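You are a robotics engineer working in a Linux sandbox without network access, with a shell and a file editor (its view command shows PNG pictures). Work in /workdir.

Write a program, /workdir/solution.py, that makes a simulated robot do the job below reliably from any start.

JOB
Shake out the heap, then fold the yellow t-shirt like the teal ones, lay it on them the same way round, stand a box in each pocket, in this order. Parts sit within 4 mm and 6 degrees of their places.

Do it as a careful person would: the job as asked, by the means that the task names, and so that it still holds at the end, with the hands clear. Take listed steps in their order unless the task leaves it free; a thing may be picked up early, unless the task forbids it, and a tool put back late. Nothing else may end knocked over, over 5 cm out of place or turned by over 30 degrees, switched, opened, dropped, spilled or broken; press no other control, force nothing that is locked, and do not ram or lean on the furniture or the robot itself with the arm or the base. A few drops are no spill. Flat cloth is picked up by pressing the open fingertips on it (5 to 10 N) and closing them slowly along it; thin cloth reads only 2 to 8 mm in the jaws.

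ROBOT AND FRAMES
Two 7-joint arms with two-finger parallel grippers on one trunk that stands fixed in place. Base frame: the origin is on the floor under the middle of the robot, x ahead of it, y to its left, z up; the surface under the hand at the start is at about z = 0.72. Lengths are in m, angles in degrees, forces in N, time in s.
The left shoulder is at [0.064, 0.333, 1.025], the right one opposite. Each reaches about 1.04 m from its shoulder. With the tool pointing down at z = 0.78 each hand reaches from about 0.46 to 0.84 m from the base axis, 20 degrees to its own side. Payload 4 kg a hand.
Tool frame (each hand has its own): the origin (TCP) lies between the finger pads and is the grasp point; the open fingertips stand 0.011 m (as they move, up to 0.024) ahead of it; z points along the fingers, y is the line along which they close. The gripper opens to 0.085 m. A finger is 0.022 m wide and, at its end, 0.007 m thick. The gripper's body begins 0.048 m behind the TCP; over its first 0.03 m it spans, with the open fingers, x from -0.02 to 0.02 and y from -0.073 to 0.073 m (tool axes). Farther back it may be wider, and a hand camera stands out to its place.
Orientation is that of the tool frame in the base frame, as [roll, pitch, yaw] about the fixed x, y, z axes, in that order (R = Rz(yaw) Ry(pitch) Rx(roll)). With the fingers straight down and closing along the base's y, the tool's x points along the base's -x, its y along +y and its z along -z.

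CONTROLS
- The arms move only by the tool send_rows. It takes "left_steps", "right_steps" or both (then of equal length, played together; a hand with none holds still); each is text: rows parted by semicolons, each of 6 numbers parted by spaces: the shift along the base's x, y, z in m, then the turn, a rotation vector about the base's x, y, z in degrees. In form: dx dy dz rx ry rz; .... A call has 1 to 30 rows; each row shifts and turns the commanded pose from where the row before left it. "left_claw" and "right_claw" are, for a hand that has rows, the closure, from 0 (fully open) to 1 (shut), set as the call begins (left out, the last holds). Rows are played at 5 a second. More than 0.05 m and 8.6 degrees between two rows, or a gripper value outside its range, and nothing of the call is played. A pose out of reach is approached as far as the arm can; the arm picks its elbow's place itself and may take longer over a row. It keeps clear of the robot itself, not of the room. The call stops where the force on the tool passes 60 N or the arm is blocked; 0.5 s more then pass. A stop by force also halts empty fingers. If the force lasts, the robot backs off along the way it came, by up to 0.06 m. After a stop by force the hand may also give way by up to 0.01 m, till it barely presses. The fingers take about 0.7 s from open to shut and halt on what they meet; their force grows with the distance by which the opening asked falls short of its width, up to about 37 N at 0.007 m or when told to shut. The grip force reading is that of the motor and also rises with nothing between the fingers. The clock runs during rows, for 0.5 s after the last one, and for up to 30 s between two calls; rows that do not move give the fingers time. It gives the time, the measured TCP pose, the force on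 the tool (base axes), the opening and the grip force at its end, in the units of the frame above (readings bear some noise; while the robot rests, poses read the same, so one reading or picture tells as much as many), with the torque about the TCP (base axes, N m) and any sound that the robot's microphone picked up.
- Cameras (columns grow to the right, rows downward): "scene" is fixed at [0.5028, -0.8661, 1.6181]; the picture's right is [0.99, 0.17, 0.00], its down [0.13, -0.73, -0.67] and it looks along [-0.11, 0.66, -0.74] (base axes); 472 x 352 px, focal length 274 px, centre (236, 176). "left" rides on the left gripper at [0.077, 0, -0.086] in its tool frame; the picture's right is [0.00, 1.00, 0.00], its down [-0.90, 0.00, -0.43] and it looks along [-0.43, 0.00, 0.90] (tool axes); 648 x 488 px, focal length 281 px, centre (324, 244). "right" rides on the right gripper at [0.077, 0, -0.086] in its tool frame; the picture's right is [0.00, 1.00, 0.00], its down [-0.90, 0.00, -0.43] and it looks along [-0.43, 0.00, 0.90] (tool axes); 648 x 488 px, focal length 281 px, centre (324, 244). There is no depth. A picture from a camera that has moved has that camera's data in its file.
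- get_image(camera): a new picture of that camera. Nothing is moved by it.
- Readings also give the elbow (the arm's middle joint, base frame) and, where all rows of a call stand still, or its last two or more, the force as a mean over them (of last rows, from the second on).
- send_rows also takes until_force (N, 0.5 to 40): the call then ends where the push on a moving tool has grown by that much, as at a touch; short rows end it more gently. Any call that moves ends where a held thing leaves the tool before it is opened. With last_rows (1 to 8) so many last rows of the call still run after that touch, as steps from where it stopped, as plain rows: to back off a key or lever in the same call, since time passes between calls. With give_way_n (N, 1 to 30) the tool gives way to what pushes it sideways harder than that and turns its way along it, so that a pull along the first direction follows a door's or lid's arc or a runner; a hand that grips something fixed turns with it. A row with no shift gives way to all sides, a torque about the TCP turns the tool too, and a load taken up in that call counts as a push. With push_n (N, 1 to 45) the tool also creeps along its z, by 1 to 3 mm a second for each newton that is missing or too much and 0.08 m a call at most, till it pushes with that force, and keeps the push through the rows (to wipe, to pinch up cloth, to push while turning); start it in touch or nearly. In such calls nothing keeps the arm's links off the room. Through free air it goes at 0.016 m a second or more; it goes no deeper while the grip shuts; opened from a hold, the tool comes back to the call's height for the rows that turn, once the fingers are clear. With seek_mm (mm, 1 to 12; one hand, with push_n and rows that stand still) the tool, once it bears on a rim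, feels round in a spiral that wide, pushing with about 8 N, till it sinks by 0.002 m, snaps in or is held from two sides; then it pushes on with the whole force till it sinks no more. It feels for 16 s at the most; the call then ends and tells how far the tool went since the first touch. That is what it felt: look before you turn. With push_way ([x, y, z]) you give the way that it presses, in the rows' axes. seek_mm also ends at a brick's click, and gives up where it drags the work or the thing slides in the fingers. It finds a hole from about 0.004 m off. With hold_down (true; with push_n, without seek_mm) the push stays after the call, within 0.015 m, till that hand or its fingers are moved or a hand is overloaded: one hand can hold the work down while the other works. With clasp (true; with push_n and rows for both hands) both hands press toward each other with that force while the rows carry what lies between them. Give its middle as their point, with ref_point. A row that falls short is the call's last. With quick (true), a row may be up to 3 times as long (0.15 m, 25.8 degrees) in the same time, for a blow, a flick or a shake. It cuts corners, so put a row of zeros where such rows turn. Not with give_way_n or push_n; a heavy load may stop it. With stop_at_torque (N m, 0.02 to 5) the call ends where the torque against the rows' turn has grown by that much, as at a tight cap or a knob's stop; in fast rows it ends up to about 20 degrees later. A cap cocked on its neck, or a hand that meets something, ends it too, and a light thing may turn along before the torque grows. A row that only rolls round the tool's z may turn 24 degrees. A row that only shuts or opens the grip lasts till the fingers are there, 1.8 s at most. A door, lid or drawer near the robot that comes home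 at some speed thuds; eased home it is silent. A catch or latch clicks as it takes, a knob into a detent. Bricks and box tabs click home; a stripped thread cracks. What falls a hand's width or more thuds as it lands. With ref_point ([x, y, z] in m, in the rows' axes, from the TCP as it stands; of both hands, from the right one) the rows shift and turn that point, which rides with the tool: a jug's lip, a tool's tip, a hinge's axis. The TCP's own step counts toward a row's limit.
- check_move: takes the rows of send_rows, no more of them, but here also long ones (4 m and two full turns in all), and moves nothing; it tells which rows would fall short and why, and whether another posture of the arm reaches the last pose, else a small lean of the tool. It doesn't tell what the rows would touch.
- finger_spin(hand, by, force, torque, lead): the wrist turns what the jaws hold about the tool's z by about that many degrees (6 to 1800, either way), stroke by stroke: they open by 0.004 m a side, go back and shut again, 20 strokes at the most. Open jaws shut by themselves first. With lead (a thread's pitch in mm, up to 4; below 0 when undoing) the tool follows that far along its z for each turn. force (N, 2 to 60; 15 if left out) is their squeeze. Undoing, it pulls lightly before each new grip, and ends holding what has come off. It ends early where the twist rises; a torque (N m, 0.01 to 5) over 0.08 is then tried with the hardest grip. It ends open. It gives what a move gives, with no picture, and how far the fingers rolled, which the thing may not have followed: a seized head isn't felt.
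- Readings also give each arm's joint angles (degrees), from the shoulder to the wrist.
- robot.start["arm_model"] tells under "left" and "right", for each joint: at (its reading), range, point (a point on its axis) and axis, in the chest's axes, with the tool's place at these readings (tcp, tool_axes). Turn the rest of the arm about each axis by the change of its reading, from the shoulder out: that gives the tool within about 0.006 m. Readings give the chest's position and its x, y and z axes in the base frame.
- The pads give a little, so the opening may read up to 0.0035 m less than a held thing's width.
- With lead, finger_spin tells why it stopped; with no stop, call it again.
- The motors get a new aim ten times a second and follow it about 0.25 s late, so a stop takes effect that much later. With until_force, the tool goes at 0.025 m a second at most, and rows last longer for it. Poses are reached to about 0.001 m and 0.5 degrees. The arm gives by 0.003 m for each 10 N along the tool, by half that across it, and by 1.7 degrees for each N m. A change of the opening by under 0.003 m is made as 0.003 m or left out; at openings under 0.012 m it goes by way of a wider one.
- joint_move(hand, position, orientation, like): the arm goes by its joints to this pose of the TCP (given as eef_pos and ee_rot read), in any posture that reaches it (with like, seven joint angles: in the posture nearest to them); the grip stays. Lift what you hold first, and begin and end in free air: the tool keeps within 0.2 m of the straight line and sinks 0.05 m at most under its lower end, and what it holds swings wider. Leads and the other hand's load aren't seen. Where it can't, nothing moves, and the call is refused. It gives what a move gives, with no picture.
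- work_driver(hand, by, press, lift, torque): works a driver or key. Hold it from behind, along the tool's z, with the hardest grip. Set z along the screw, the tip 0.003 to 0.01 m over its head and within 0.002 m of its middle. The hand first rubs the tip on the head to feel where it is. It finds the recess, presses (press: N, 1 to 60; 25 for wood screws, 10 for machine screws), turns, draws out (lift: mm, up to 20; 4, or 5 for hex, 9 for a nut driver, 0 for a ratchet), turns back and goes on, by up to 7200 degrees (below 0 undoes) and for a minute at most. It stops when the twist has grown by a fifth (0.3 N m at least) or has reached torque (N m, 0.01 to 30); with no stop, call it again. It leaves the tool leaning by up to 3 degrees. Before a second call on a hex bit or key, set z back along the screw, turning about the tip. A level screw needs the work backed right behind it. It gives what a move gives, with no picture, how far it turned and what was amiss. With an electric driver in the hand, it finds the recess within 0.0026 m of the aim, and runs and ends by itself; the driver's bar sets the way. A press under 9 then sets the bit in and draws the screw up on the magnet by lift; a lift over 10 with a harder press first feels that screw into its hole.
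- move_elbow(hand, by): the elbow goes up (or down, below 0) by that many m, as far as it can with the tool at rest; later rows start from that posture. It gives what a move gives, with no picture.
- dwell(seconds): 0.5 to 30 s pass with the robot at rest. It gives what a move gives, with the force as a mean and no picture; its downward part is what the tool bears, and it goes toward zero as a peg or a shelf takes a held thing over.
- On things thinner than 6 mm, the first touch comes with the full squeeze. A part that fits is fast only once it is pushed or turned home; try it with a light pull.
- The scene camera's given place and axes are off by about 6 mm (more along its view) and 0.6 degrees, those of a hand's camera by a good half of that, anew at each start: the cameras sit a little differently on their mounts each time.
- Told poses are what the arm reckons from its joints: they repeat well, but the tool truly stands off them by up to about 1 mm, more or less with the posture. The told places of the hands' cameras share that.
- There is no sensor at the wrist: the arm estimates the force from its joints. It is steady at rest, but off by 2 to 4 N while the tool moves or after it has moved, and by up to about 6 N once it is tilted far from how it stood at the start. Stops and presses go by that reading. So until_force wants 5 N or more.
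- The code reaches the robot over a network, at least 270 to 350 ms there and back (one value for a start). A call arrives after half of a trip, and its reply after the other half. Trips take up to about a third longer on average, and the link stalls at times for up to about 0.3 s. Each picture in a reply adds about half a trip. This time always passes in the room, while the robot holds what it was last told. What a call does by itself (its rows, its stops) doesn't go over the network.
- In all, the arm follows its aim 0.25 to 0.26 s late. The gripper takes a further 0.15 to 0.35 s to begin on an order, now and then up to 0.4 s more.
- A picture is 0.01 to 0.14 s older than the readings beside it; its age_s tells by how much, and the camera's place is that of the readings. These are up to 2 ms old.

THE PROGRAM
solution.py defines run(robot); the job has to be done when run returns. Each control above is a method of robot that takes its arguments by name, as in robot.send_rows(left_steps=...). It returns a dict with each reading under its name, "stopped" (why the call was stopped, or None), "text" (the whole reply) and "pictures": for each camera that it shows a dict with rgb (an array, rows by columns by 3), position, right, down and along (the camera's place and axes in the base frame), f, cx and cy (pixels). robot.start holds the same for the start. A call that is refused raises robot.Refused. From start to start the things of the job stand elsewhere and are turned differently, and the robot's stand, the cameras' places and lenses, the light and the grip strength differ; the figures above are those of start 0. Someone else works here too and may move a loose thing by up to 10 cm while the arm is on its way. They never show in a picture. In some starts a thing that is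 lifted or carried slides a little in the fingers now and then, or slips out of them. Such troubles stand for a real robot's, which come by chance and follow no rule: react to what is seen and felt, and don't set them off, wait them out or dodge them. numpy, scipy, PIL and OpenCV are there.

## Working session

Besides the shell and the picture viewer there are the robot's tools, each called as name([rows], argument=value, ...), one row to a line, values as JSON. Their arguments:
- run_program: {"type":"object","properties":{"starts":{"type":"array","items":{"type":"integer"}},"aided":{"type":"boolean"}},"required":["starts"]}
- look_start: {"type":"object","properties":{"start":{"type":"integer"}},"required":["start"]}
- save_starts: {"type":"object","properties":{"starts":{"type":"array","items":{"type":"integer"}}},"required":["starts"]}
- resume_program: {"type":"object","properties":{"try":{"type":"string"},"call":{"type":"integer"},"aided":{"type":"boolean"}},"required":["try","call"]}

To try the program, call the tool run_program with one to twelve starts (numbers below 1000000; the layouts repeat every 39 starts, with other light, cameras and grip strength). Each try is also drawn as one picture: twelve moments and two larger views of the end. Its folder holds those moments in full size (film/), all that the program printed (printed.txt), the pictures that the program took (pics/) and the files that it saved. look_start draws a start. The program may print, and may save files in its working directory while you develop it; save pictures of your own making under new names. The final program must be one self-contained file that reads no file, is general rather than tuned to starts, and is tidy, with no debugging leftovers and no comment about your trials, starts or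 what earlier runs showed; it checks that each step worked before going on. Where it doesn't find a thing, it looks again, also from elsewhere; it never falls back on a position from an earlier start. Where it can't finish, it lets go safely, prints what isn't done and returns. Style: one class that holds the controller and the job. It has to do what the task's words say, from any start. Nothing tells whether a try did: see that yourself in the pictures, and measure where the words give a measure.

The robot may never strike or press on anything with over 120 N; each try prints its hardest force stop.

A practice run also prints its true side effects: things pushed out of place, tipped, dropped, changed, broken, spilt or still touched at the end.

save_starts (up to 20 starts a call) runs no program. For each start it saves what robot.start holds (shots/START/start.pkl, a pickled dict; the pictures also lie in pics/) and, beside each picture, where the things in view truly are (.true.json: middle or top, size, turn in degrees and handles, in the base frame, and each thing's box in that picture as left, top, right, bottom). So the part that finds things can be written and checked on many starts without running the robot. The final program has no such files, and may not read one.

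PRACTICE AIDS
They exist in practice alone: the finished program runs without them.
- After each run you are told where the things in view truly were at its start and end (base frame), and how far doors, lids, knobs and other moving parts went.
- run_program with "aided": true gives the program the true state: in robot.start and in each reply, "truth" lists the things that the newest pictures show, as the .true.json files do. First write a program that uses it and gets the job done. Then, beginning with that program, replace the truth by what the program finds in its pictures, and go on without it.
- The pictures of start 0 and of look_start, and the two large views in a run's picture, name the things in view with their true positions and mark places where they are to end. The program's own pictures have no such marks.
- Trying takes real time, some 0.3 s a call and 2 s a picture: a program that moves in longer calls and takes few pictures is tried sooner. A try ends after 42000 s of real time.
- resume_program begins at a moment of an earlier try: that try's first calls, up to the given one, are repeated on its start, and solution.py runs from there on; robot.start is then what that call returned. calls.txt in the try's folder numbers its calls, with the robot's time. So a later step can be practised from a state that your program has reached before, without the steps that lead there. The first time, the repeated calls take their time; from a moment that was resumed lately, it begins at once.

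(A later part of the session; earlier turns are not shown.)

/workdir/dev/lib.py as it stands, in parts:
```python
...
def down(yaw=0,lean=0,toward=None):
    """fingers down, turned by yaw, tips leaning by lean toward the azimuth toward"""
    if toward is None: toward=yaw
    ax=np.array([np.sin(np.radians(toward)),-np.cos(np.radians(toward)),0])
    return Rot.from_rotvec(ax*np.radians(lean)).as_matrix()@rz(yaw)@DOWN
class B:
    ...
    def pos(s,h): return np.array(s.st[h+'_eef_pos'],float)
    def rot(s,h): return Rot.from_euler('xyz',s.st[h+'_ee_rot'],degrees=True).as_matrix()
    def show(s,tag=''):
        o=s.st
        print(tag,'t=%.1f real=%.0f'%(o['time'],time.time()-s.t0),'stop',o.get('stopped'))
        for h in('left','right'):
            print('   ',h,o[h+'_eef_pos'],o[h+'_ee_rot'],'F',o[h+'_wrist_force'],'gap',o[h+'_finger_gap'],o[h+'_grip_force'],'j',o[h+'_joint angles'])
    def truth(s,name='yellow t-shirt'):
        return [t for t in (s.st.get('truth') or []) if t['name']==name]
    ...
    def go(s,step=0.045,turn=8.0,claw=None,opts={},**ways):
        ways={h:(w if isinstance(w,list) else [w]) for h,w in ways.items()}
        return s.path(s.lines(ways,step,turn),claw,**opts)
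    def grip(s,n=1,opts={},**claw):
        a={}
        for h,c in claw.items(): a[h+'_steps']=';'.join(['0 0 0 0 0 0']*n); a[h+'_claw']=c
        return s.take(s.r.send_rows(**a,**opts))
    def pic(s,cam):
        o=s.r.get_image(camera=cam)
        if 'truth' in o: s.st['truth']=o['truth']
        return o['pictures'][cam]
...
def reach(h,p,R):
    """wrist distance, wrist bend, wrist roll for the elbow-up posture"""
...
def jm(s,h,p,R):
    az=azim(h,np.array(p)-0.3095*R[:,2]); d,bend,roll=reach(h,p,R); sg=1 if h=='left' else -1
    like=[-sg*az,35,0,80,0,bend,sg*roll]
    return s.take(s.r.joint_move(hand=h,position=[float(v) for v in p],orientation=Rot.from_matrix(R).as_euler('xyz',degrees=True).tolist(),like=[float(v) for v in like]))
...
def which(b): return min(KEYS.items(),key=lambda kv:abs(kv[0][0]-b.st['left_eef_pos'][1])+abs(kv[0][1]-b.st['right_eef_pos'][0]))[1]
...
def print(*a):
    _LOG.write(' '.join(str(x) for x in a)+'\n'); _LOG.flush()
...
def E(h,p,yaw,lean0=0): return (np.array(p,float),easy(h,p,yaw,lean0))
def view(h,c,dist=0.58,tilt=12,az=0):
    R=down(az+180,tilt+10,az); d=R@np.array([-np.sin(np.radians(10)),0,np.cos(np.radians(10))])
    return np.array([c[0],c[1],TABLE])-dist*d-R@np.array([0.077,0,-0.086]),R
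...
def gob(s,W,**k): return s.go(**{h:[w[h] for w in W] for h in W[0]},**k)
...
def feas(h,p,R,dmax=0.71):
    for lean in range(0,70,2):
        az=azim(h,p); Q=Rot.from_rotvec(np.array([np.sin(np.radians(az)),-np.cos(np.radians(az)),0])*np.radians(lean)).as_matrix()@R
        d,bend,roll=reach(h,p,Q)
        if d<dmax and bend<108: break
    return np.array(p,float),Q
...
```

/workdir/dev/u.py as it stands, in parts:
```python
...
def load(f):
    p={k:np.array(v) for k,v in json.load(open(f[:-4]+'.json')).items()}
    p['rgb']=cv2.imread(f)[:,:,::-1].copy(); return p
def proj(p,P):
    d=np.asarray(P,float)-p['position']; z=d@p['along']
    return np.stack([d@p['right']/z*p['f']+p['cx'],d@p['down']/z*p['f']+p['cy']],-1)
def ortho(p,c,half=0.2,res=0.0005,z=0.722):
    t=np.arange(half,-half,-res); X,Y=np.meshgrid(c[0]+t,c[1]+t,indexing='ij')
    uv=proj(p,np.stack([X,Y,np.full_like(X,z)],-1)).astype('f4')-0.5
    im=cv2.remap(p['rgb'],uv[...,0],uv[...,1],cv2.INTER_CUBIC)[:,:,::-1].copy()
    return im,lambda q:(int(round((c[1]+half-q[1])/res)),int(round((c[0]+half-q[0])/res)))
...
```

```bash
cd /workdir; cat dev/e4.py; cat dev/u.py dev/tops.py dev/mk.sh
```

```text
def run(robot):
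    b=B(robot); T=b.truth()[0]; n=which(b); print('start',n)
    tr=np.array(b.truth('prize tray')[0]['centre']); tx=tr[0]; yc=tr[1]+0.45; xc=tx+0.03
    c=np.array(T['centre']); oc=np.array(T['own_corners']); a=ang(oc[2]-c)
    mode,P,H={3:(0,0,0),8:(0,1,1),9:(0,2,0),14:(1,0,1),27:(1,1,0),28:(1,2,1),38:(2,1,1),25:(2,3,0),0:(0,3,1),35:(2,2,0)}[n]
    p=[c[0]-0.05,c[1],1.0]
    b.jm('left',*E('left',p,180+azim('left',p)))
    b.jm('right',*E('right',[0.42,-0.3,1.1],200))
    g=c+0.11*unit(a+4); g[2]=0.745
    R=easy('left',g,180+azim('left',g))
    b.go(left=([g[0],g[1],0.88],R))
    b.pinch2({'left':(g,R)},mode=mode)
    y1=250; y0=180+azim('left',g)
    b.go(claw={'left':1},left=[E('left',[g[0]-0.05,g[1]-0.05,1.1],y0),E('left',[xc,yc,1.26],(y0+y1)/2),E('left',[xc,yc-0.23,1.24],y1)]); b.show('up')
    b.go(step=0.035,left=[E('left',[xc,yc-0.20,1.17],y1),E('left',[xc,yc+0.15,0.80],y1),E('left',[xc,yc+0.24,0.77],270)]); b.show('laid')
    b.go(right=view('right',[xc,yc-0.08],0.42,15,30)); b.pic('right'); T=tt(b)
    g=np.array(T['own_corners'][3])+[0,0.01,0]
    b.pinch2({'right':(g,level('right',g,270))},mode=mode)
    def two(x,z,w,yl=270,yr=270): return dict(left=E('left',[x,yc+w/2,z],yl),right=E('right',[x,yc-w/2,z],yr))
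    d=0.47
    b.gob([two(xc-0.05,0.95,0.45),two(tx-0.12,1.15,d)],claw=dict(left=1,right=1)); b.show('lifted')
    x0=tx-0.17
    b.gob([two(x0,1.07,d),two(x0+0.26,0.80,d),two(x0+0.33,0.76,d)],step=0.04); b.show('flat')
    b.grip(1,left=0.5,right=0.5)
    def look(x=xc):
        b.go(left=[(b.pos('left')+[0,0,0.08],None),view('left',[x,yc])],right=[(b.pos('right')+[0,0,0.08],None),E('right',[0.42,yc-0.42,1.0],200)],claw=None)
        b.grip(1,left=0,right=0); b.pic('left'); b.show('look'); return tt(b)
    T=look(); oc=np.array(T['own_corners']); hl,hr=(oc[0],oc[1]) if oc[0][1]>oc[1][1] else (oc[1],oc[0])
    gl=hl+[0.018,-0.02,0]; gr=hr+[0.018,0.02,0]
    b.pinch2({'left':(gl,level('left',gl,270)),'right':(gr,level('right',gr,270))},mode=mode)
    d=np.linalg.norm(b.pos('left')-b.pos('right'))+0.003
    b.gob([two(xc,0.95,d),two(tx+0.12,1.2,d),two(tx+0.22,1.2,d)],claw=dict(left=1,right=1)); b.show('hem up'); b.pic('scene'); tt(b)
    b.gob([two(tx+0.22,1.14,d),two(tx-0.10,0.80,d),two(tx-0.17,0.755,d)],step=0.04); b.show('flat')
    b.grip(1,left=0.5,right=0.5)
    T=look(); oc=np.array(T['own_corners']); hl,hr=(oc[0],oc[1]) if oc[0][1]>oc[1][1] else (oc[1],oc[0])
    o=(hl+hr)/2; U=(hl-hr); U[2]=0; U/=np.linalg.norm(U); V=np.array([U[1],-U[0],0]); o[2]=TABLE; th=ang(V)
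    sl=sorted(oc[2:],key=lambda q:-q[1])
    F=0.088
    for sg in (1,-1):
        far='left' if sg>0 else 'right'; near='right' if sg>0 else 'left'
        s=sl[0 if sg>0 else 1]-o; us,vs=abs(s@U),s@V
        ins=0.012 if P in(1,3) else 0.015
        pts={far:(us-ins-0.003,vs-0.02),near:(0.16-ins,0.025)}
        inward=th-90*sg
        def ori(h,p,f):
            if P==0: return level(h,p,th+270) if f==0 else feas(h,p,down(th+270))[1]
            if P==1: return level(h,p,th+180) if f==0 else feas(h,p,down(th+180))[1]
            if P==2: return level(h,p,th+270,30*sg) if f==0 else feas(h,p,down(th+270,30-60*f,inward))[1]
            if P==3: return level(h,p,th+180) if f==0 else feas(h,p,down(th+180,-45*f,inward))[1]
        G={h:(o+U*sg*u+V*v) for h,(u,v) in pts.items()}
        b.pinch2({h:(p,ori(h,p+[0,0,0.025],0)) for h,p in G.items()},mode=mode,hi=0.08)
        W=[]
        for f in np.linspace(0,1,9)[1:]:
            w={}
            for h,(u,v) in pts.items():
                r=u-F; uu=F+r*np.cos(np.pi*f)+0.012*f; zz=0.75*r*np.sin(np.pi*f)+0.012*f
                p=o+U*sg*uu+V*v+[0,0,zz]; R=ori(h,p+[0,0,0.025],f)
                q=p-R[:,2]*0.022; q[2]=p[2]+lowest(R,0)+0.002
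                w[h]=(q,R)
            W.append(w)
        b.gob(W,claw=dict(left=1,right=1)); b.show('fold'); b.pic('scene')
        b.grip(1,left=0.65,right=0.65)
        T=look()
    Ln=(np.array(T['neck'])-o)@V
    pts={'left':(0.06,0.415),'right':(-0.06,0.415)}
    yaw={h:th+(180 if H==0 else 270) for h in pts}
    if H==1: pts={'left':(0.075,0.40),'right':(-0.075,0.40)}
    G={h:(o+U*u+V*v) for h,(u,v) in pts.items()}
    b.pinch2({h:(p,level(h,p,yaw[h]) if H==1 else feas(h,p+[0,0,0.025],down(th+270))[1]) for h,p in G.items()},mode=mode,t=0.003,w=0.05)
    W=[]; Fv=0.21
    for f in np.linspace(0,1,13)[1:]:
        w={}
        for h,(u,v) in pts.items():
            r=v-Fv; vv=Fv+r*np.cos(np.pi*f)+0.015*f; zz=0.75*r*np.sin(np.pi*f)+0.025*f
            p=o+U*u+V*vv+[0,0,zz]; R=feas(h,p+[0,0,0.025],down(th+270,30*f,th))[1]
            q=p-R[:,2]*0.022; q[2]=p[2]+lowest(R,0)+0.002
            w[h]=(q,R)
        W.append(w)
    b.gob(W,claw=dict(left=1,right=1)); b.show('half'); b.pic('scene')
    b.grip(1,left=0.6,right=0.6)
    T=look(); print(T)
import json,cv2,numpy as np,glob
def load(f):
    p={k:np.array(v) for k,v in json.load(open(f[:-4]+'.json')).items()}
    p['rgb']=cv2.imread(f)[:,:,::-1].copy(); return p
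def proj(p,P):
    d=np.asarray(P,float)-p['position']; z=d@p['along']
    return np.stack([d@p['right']/z*p['f']+p['cx'],d@p['down']/z*p['f']+p['cy']],-1)
def ortho(p,c,half=0.2,res=0.0005,z=0.722):
    t=np.arange(half,-half,-res); X,Y=np.meshgrid(c[0]+t,c[1]+t,indexing='ij')
    uv=proj(p,np.stack([X,Y,np.full_like(X,z)],-1)).astype('f4')-0.5
    im=cv2.remap(p['rgb'],uv[...,0],uv[...,1],cv2.INTER_CUBIC)[:,:,::-1].copy()
    return im,lambda q:(int(round((c[1]+half-q[1])/res)),int(round((c[0]+half-q[0])/res)))
def run(n): return sorted(glob.glob('/workdir/runs/%s*'%n))[-1]
import sys; from u import *
# tops.py run cam starts first
n,cam=sys.argv[1:3]; S=sys.argv[3].split(','); k0=int(sys.argv[4]); rows=[]
res=float(sys.argv[5]) if len(sys.argv)>5 else 0.0018
for s in S:
    T=json.load(open(f'../shots/{int(s)%39}/pics/000_scene.true.json'))['things']; tr=[t for t in T if t['name']=='prize tray'][0]['centre']
    fs=sorted(glob.glob(f'../runs/{n}_start{s}/pics/*{cam}.png'))[k0:]
    r=[]
    for f in fs:
        im,_=ortho(load(f),[tr[0]+0.04,tr[1]+0.45],0.31,res); cv2.putText(im,s+' '+f[-13:-4].strip('/'),(3,14),0,0.5,(0,0,255),1); r.append(im)
    rows.append(r)
m=max(len(r) for r in rows); z=[r for r in rows if r][0][0]*0
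cv2.imwrite('a.png',np.vstack([np.hstack(r+[z]*(m-len(r))) for r in rows]))
#!/bin/bash
cat /workdir/dev/lib.py "$@" > /workdir/solution.py; python3 -m py_compile /workdir/solution.py
```

View /workdir/start0/pics/000_scene.png

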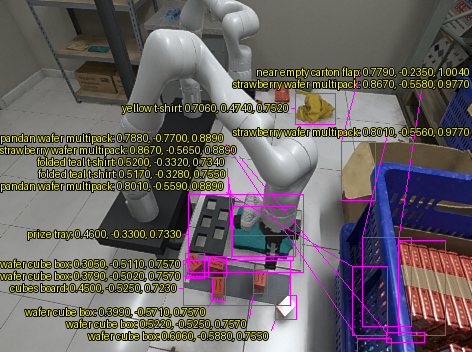

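```bash
cd /workdir/dev; python3 tops.py 008 left 25,0,3 0 0.0016; python3 -c "
import json
T=json.load(open('../shots/0/pics/000_scene.true.json'))
print(T.keys())
for t in T['things']:
    if 'shirt' in t['name'] or 'tray' in t['name'] or 'box' in t['name']: print(t)
for k in T:
    if k!='things': print(k,T[k])
"; ls ../runs/008_start25 ../runs/008_start25/pics; cat ../runs/008_start25/printed.txt | cut -c1-300 | head -30
```

```text
dict_keys(['time_s', 'things'])
{'name': 'yellow t-shirt', 'centre': [0.706, 0.474, 0.752], 'corners': [[0.825, 0.519, 0.728], [0.753, 0.572, 0.722], [0.605, 0.405, 0.723], [0.653, 0.374, 0.724]], 'top_z': 0.831, 'own_corners': [[0.708, 0.395, 0.721], [0.702, 0.467, 0.721], [0.806, 0.521, 0.721], [0.627, 0.421, 0.721]], 'lies_open': 0.21, 'neck': [0.731, 0.558, 0.725], 'box': [295, 93, 335, 124]}
{'name': 'wafer cube box', 'centre': [0.305, -0.511, 0.757], 'size': [0.048, 0.034, 0.062], 'yaw': -38.0, 'tilt': 0, 'foot_top_z': [0.726, 0.788], 'box': [185, 253, 204, 278]}
{'name': 'wafer cube box', 'centre': [0.399, -0.571, 0.757], 'size': [0.048, 0.034, 0.062], 'yaw': -81.0, 'tilt': 0, 'foot_top_z': [0.726, 0.788], 'box': [212, 277, 225, 300]}
{'name': 'wafer cube box', 'centre': [0.379, -0.502, 0.757], 'size': [0.048, 0.034, 0.062], 'yaw': 174.0, 'tilt': 0, 'foot_top_z': [0.726, 0.788], 'box': [208, 256, 226, 277]}
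{'name': 'wafer cube box', 'centre': [0.522, -0.525, 0.757], 'size': [0.048, 0.034, 0.062], 'yaw': -92.0, 'tilt': 0, 'foot_top_z': [0.726, 0.788], 'box': [253, 269, 267, 293]}
{'name': 'wafer cube box', 'centre': [0.606, -0.588, 0.755], 'size': [0.048, 0.034, 0.062], 'yaw': 49.0, 'tilt': 9, 'foot_top_z': [0.72, 0.791], 'box': [275, 295, 296, 319]}
{'name': 'folded teal t-shirt', 'centre': [0.517, -0.328, 0.755], 'size': [0.189, 0.229, 0.021], 'yaw': -90.0, 'tilt': 0, 'foot_top_z': [0.745, 0.766], 'box': [232, 206, 295, 256]}
{'name': 'folded teal t-shirt', 'centre': [0.52, -0.332, 0.734], 'size': [0.189, 0.229, 0.021], 'yaw': -90.0, 'tilt': 0, 'foot_top_z': [0.722, 0.746], 'box': [231, 235, 293, 260]}
{'name': 'prize tray', 'centre': [0.46, -0.33, 0.733], 'size': [0.25, 0.39, 0.026], 'yaw': -90.0, 'tilt': 0, 'foot_top_z': [0.72, 0.746], 'box': [188, 194, 303, 272]}
time_s 0.0
../runs/008_start25:
calls.txt
film
film.png
log.txt
pics
printed.txt
solution.py

../runs/008_start25/pics:
000_left.json
000_left.png
000_right.json
000_right.png
000_scene.json
000_scene.png
014_right.json
014_right.png
026_left.json
026_left.png
031_scene.json
031_scene.png
038_left.json
038_left.png
043_scene.json
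043_scene.png
048_left.json
048_left.png
053_scene.json
053_scene.png
058_left.json
058_left.png
063_scene.json
063_scene.png
068_left.json
068_left.png
```

View /workdir/dev/a.png

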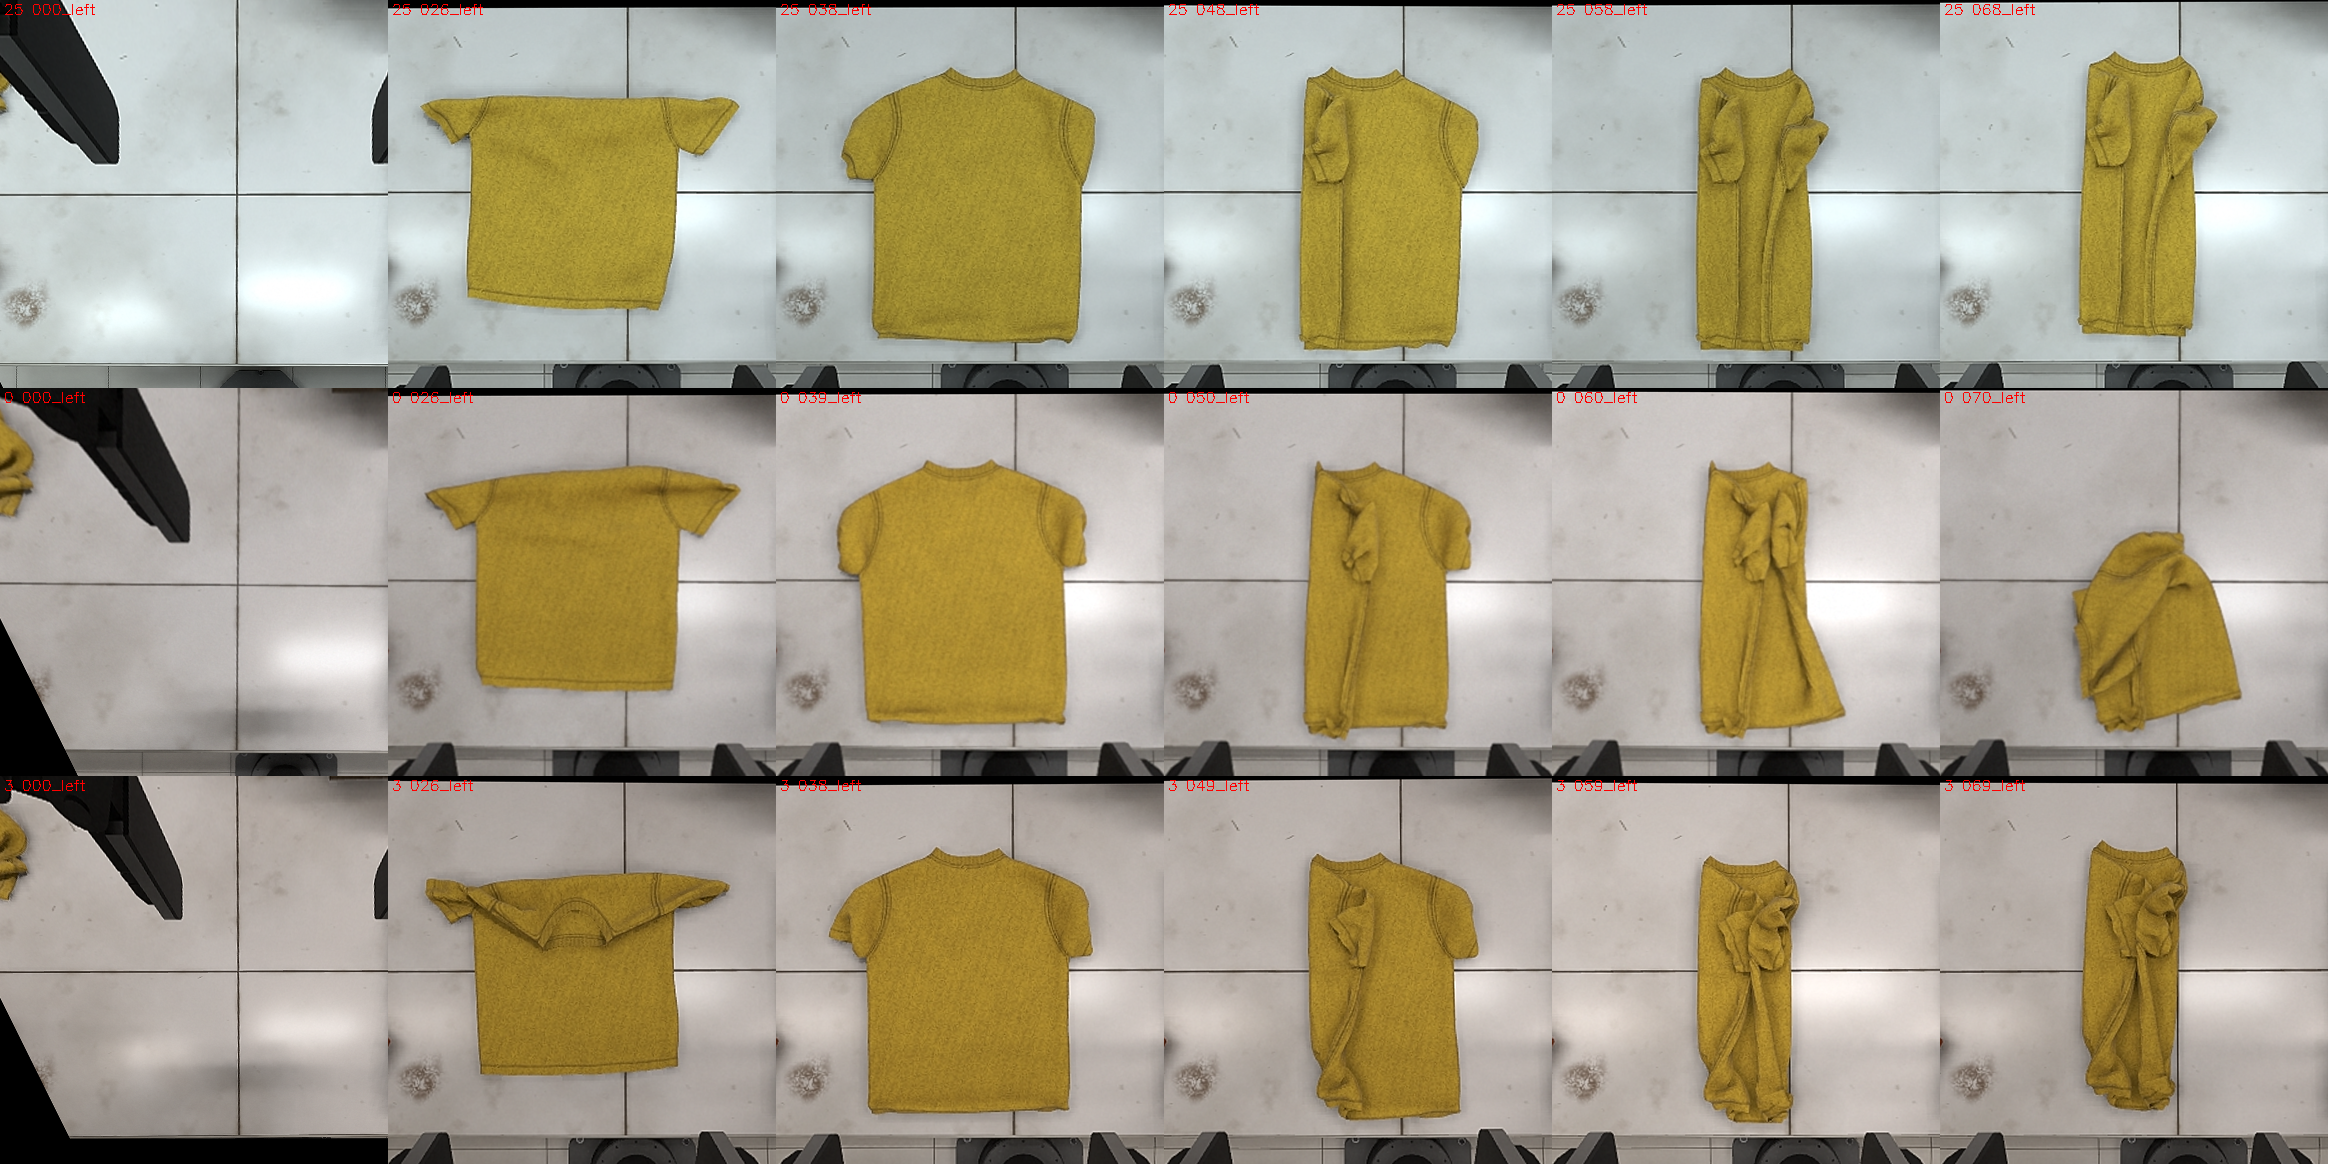

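```bash
cd /workdir/dev; cat > t1.py <<'E'
from u import *
r=[]
for d in sorted(glob.glob('../runs/008_start*')):
    s=int(d.split('start')[1]); T=json.load(open(f'../shots/{s%39}/pics/000_scene.true.json'))['things']; tr=[t for t in T if t['name']=='prize tray'][0]['centre']
    f=sorted(glob.glob(d+'/pics/*right.png'))[1]
    im,_=ortho(load(f),[tr[0]+0.04,tr[1]+0.45],0.28,0.0014); cv2.putText(im,str(s),(3,14),0,0.5,(0,0,255),1); r.append(im[60:340])
cv2.imwrite('a.png',np.vstack([np.hstack(r[:4]),np.hstack(r[4:8]),np.hstack(r[8:]+[r[0]*0]*2)]))
E
python3 t1.py; grep -h truth ../runs/008_start25/log.txt | cut -c1-220; cat ../runs/008_start25/calls.txt | cut -c1-100 | sed -n 50,70p
```

```text
   truth [[0.566, 0.05, 0.722], [0.491, 0.093, 0.722], [0.54, 0.355, 0.742], [0.507, -0.088, 0.728]] neck [0.611, 0.132, 0.735] open 0.34 top 0.77
   truth [[0.369, 0.012, 0.722], [0.386, 0.296, 0.722], [0.676, 0.354, 0.73], [0.692, -0.116, 0.724]] neck [0.638, 0.139, 0.721] open 0.75 top 0.751
   truth [[0.743, -0.014, 1.171], [0.74, 0.262, 1.172], [0.743, 0.298, 0.849], [0.753, -0.047, 0.846]] neck [0.746, 0.114, 0.788] open 0.15 top 1.194
   truth [[0.32, -0.023, 0.722], [0.322, 0.264, 0.722], [0.619, 0.281, 0.721], [0.609, -0.033, 0.721]] neck [0.729, 0.103, 0.722] open 0.9 top 0.75
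   truth [[0.312, -0.008, 0.722], [0.308, 0.152, 0.739], [0.625, 0.178, 0.73], [0.601, -0.029, 0.721]] neck [0.728, 0.115, 0.722] open 0.7 top 0.763
   truth [[0.306, 0.08, 0.736], [0.309, 0.138, 0.739], [0.624, 0.167, 0.73], [0.607, 0.048, 0.731]] neck [0.729, 0.107, 0.722] open 0.5 top 0.768
   truth [[0.329, 0.088, 0.736], [0.333, 0.148, 0.739], [0.65, 0.169, 0.729], [0.628, 0.049, 0.731]] neck [0.752, 0.104, 0.722] open 0.52 top 0.767
50 154.0 s get_image
```

View /workdir/dev/a.png

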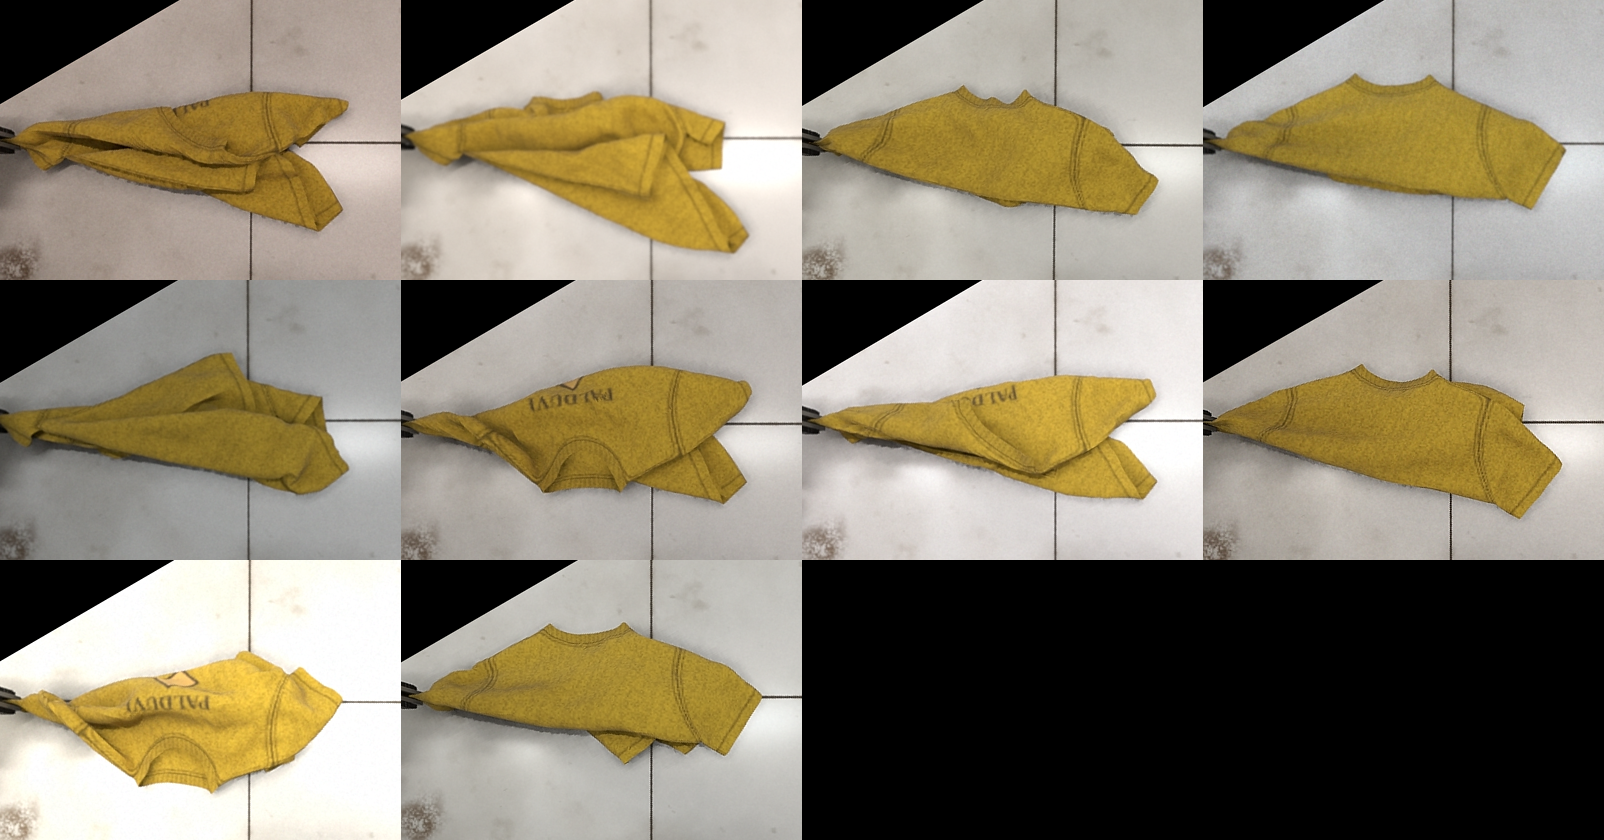

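```bash
cd /workdir/dev; ls ../runs/002_start1/pics/*.png ../runs/004_start3/pics/*.png ../runs/005_start3/pics/*.png | tr '\n' ' ' | sed 's#../runs/##g' | cut -c1-1500; cat > t1.py <<'E'
from u import *
r=[]
for d in sorted(glob.glob('../runs/008_start*')):
    s=int(d.split('start')[1]); T=json.load(open(f'../shots/{s%39}/pics/000_scene.true.json'))['things']; tr=[t for t in T if t['name']=='prize tray'][0]['centre']
    f=sorted(glob.glob(d+'/pics/*left.png'))
    c=[]
    for k in (1,2):
        im,_=ortho(load(f[k]),[tr[0]+0.04,tr[1]+0.45],0.30,0.003); cv2.putText(im,str(s),(3,14),0,0.5,(0,0,255),1); c.append(im)
    p=load(sorted(glob.glob(d+'/pics/*scene.png'))[1]); uv=proj(p,[tr[0]+0.22,tr[1]+0.45,0.96]).astype(int)
    im=cv2.getRectSubPix(p['rgb'][:,:,::-1].copy(),(130,130),(float(uv[0]),float(uv[1]))); c.append(cv2.resize(im,c[0].shape[:2],interpolation=cv2.INTER_CUBIC))
    r.append(np.vstack(c))
cv2.imwrite('a.png',np.hstack(r))
E
python3 t1.py
```

```text
002_start1/pics/000_left.png 002_start1/pics/000_right.png 002_start1/pics/000_scene.png 004_start3/pics/000_left.png 004_start3/pics/000_right.png 004_start3/pics/000_scene.png 004_start3/pics/002_left.png 004_start3/pics/005_left.png 004_start3/pics/011_right.png 004_start3/pics/013_scene.png 005_start3/pics/000_left.png 005_start3/pics/000_right.png 005_start3/pics/000_scene.png 005_start3/pics/003_left.png 005_start3/pics/010_right.png 005_start3/pics/011_scene.png 005_start3/pics/012_left.png 
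```

View /workdir/dev/a.png

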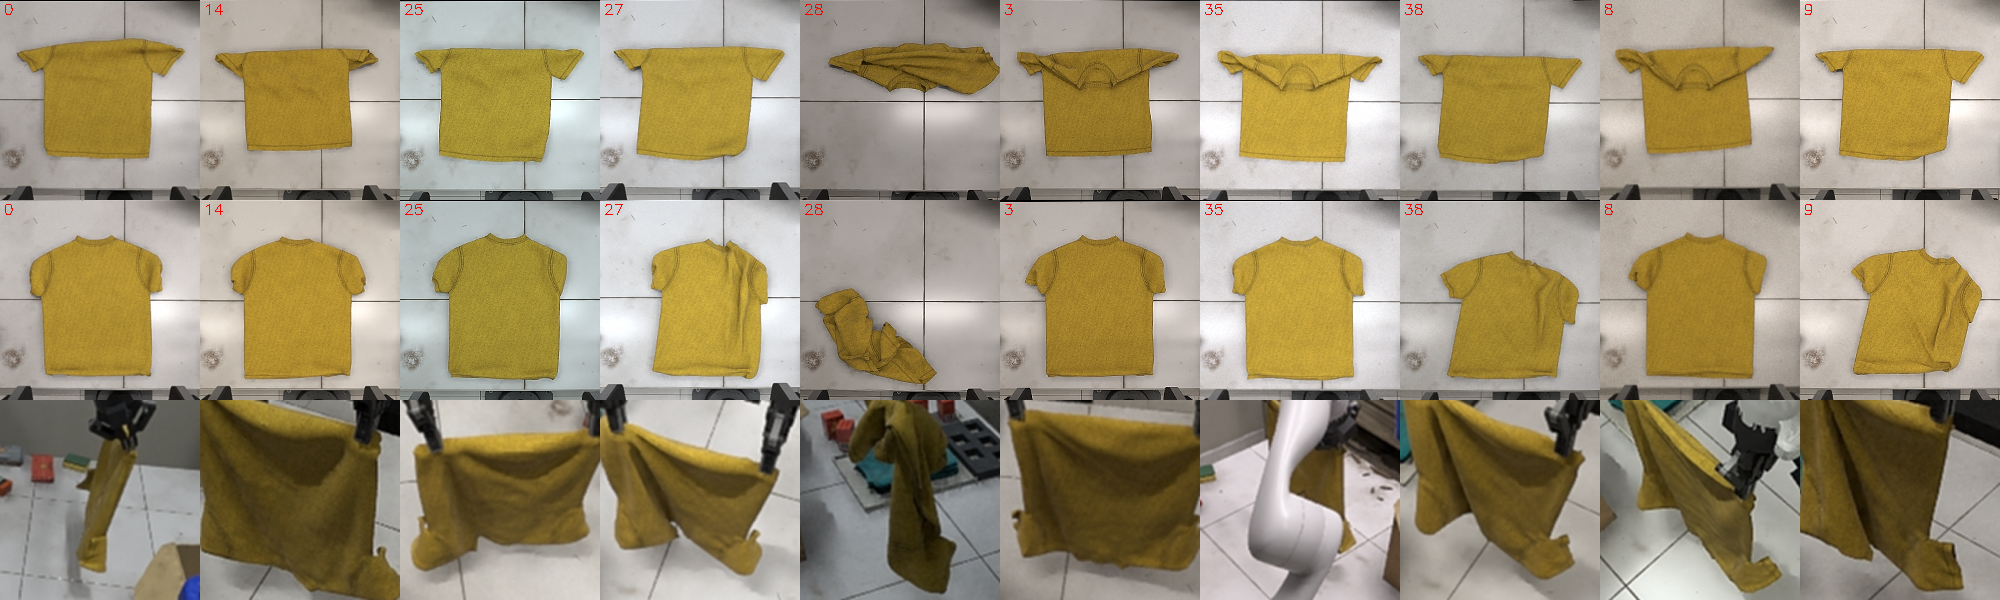

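```bash
cd /workdir/dev; cat > t1.py <<'E'
from u import *
r=[]
T=json.load(open(f'../shots/3/pics/000_scene.true.json'))['things']; y=[t for t in T if t['name']=='yellow t-shirt'][0]
for f in ['../runs/004_start3/pics/002_left.png','../runs/005_start3/pics/003_left.png']:
    im,px=ortho(load(f),y['centre'],0.2,0.0007)
    for q in y['own_corners']: cv2.circle(im,px(q),3,(0,0,255),-1)
    r.append(im)
cv2.imwrite('a.png',np.hstack(r))
E
python3 t1.py
```

```text
(no output)
```

View /workdir/dev/a.png

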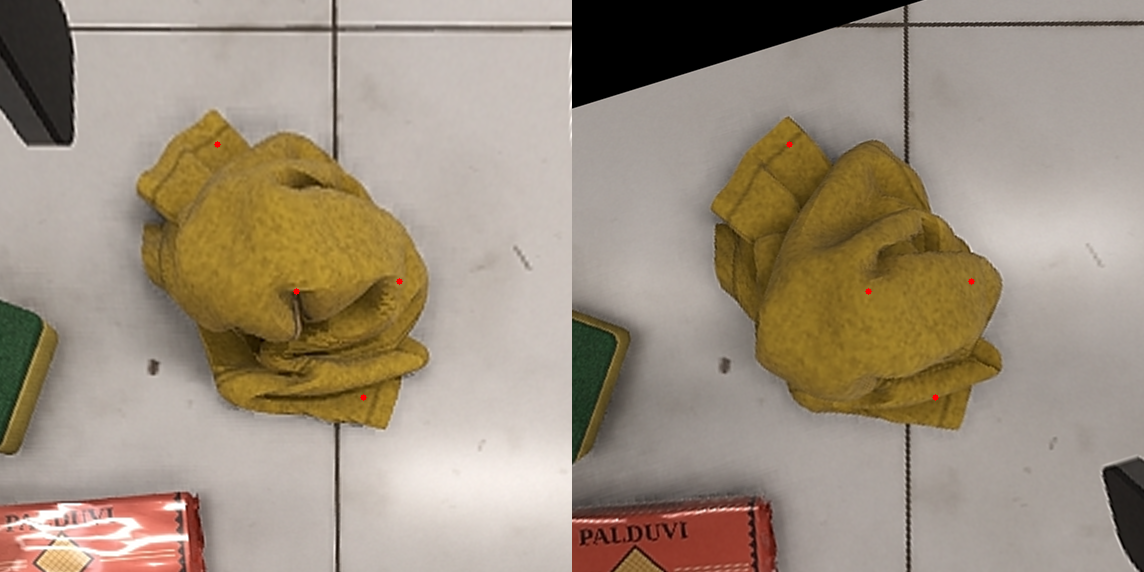

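```bash
cd /workdir/dev; cat > e5.py <<'E'
def run(robot):
    b=B(robot); n=which(b); print('start',n)
    tr=np.array(b.truth('prize tray')[0]['centre']); tx,ty=tr[:2]; yc=ty+0.45
    b.jm('left',*view('left',[0.55,0.35],0.62,12)); b.pic('left')
    b.jm('right',*view('right',[0.48,-0.35],0.62,12)); b.pic('right')
    b.go(left=view('left',[tx+0.25,ty+0.8],0.5,20)); b.pic('left')
    for c,d in (([tx+0.02,ty],0.38),([tx-0.12,ty],0.25),([tx-0.02,ty-0.22],0.40)):
        b.go(right=view('right',c,d,8)); b.grip(2,right=0); b.pic('right'); b.show('view')
    if n not in (5,7,24): return
    b.go(right=E('right',[0.45,ty+0.1,1.05],180))
    for x in (tx+0.22,tx-0.15):
      for yl,yr,lean in {5:[(270,90,0),(270,90,30)],7:[(270,90,15),(90,270,45)],24:[(180,180,0),(180,180,35)]}[n]:
        def P(w,z=0.80): return dict(left=feas('left',[x,yc+w/2,z],down(yl,lean,-90)),right=feas('right',[x,yc-w/2,z],down(yr,lean,90)))
        b.gob([P(0.36,0.9)],claw=dict(left=0.55,right=0.55))
        for w in (0.2,0.16,0.13,0.11,0.09):
            o=b.gob([P(w)]); q=P(w)
            print('x %.2f'%x,yl,yr,lean,'w',w,'err',[np.round(b.pos(h)-q[h][0],3).tolist() for h in q],[round(float(np.degrees(Rot.from_matrix(b.rot(h)@q[h][1].T).magnitude())),1) for h in q],'d',[round(reach(h,*q[h])[0],2) for h in q],[k[:40] for k in o if k.count(' ')>2 and 'joints allow' not in k],o['stopped'])
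        b.pic('scene')
E
./mk.sh e5.py; python3 - <<'E'
import json
L=[]
for s in range(39):
    T=json.load(open(f'/workdir/shots/{s}/pics/000_scene.true.json'))['things']; tr=[t for t in T if t['name']=='prize tray'][0]['centre']; L.append((s,round(tr[0],2),round(tr[1],2)))
print(L)
E
```

```text
[(0, 0.46, -0.33), (1, 0.56, -0.28), (2, 0.46, -0.08), (3, 0.51, -0.28), (4, 0.51, -0.23), (5, 0.56, -0.28), (6, 0.41, -0.38), (7, 0.46, -0.38), (8, 0.46, -0.28), (9, 0.46, -0.28), (10, 0.56, -0.28), (11, 0.61, -0.23), (12, 0.51, -0.23), (13, 0.46, -0.23), (14, 0.51, -0.33), (15, 0.56, -0.28), (16, 0.56, -0.33), (17, 0.51, -0.23), (18, 0.56, -0.28), (19, 0.51, -0.23), (20, 0.46, -0.23), (21, 0.46, -0.58), (22, 0.56, -0.28), (23, 0.51, -0.23), (24, 0.56, -0.38), (25, 0.51, -0.33), (26, 0.51, -0.38), (27, 0.51, -0.28), (28, 0.51, -0.28), (29, 0.51, -0.23), (30, 0.46, -0.33), (31, 0.41, -0.38), (32, 0.56, -0.18), (33, 0.51, -0.23), (34, 0.51, -0.23), (35, 0.46, -0.28), (36, 0.51, -0.33), (37, 0.41, -0.38), (38, 0.46, -0.28)]
```

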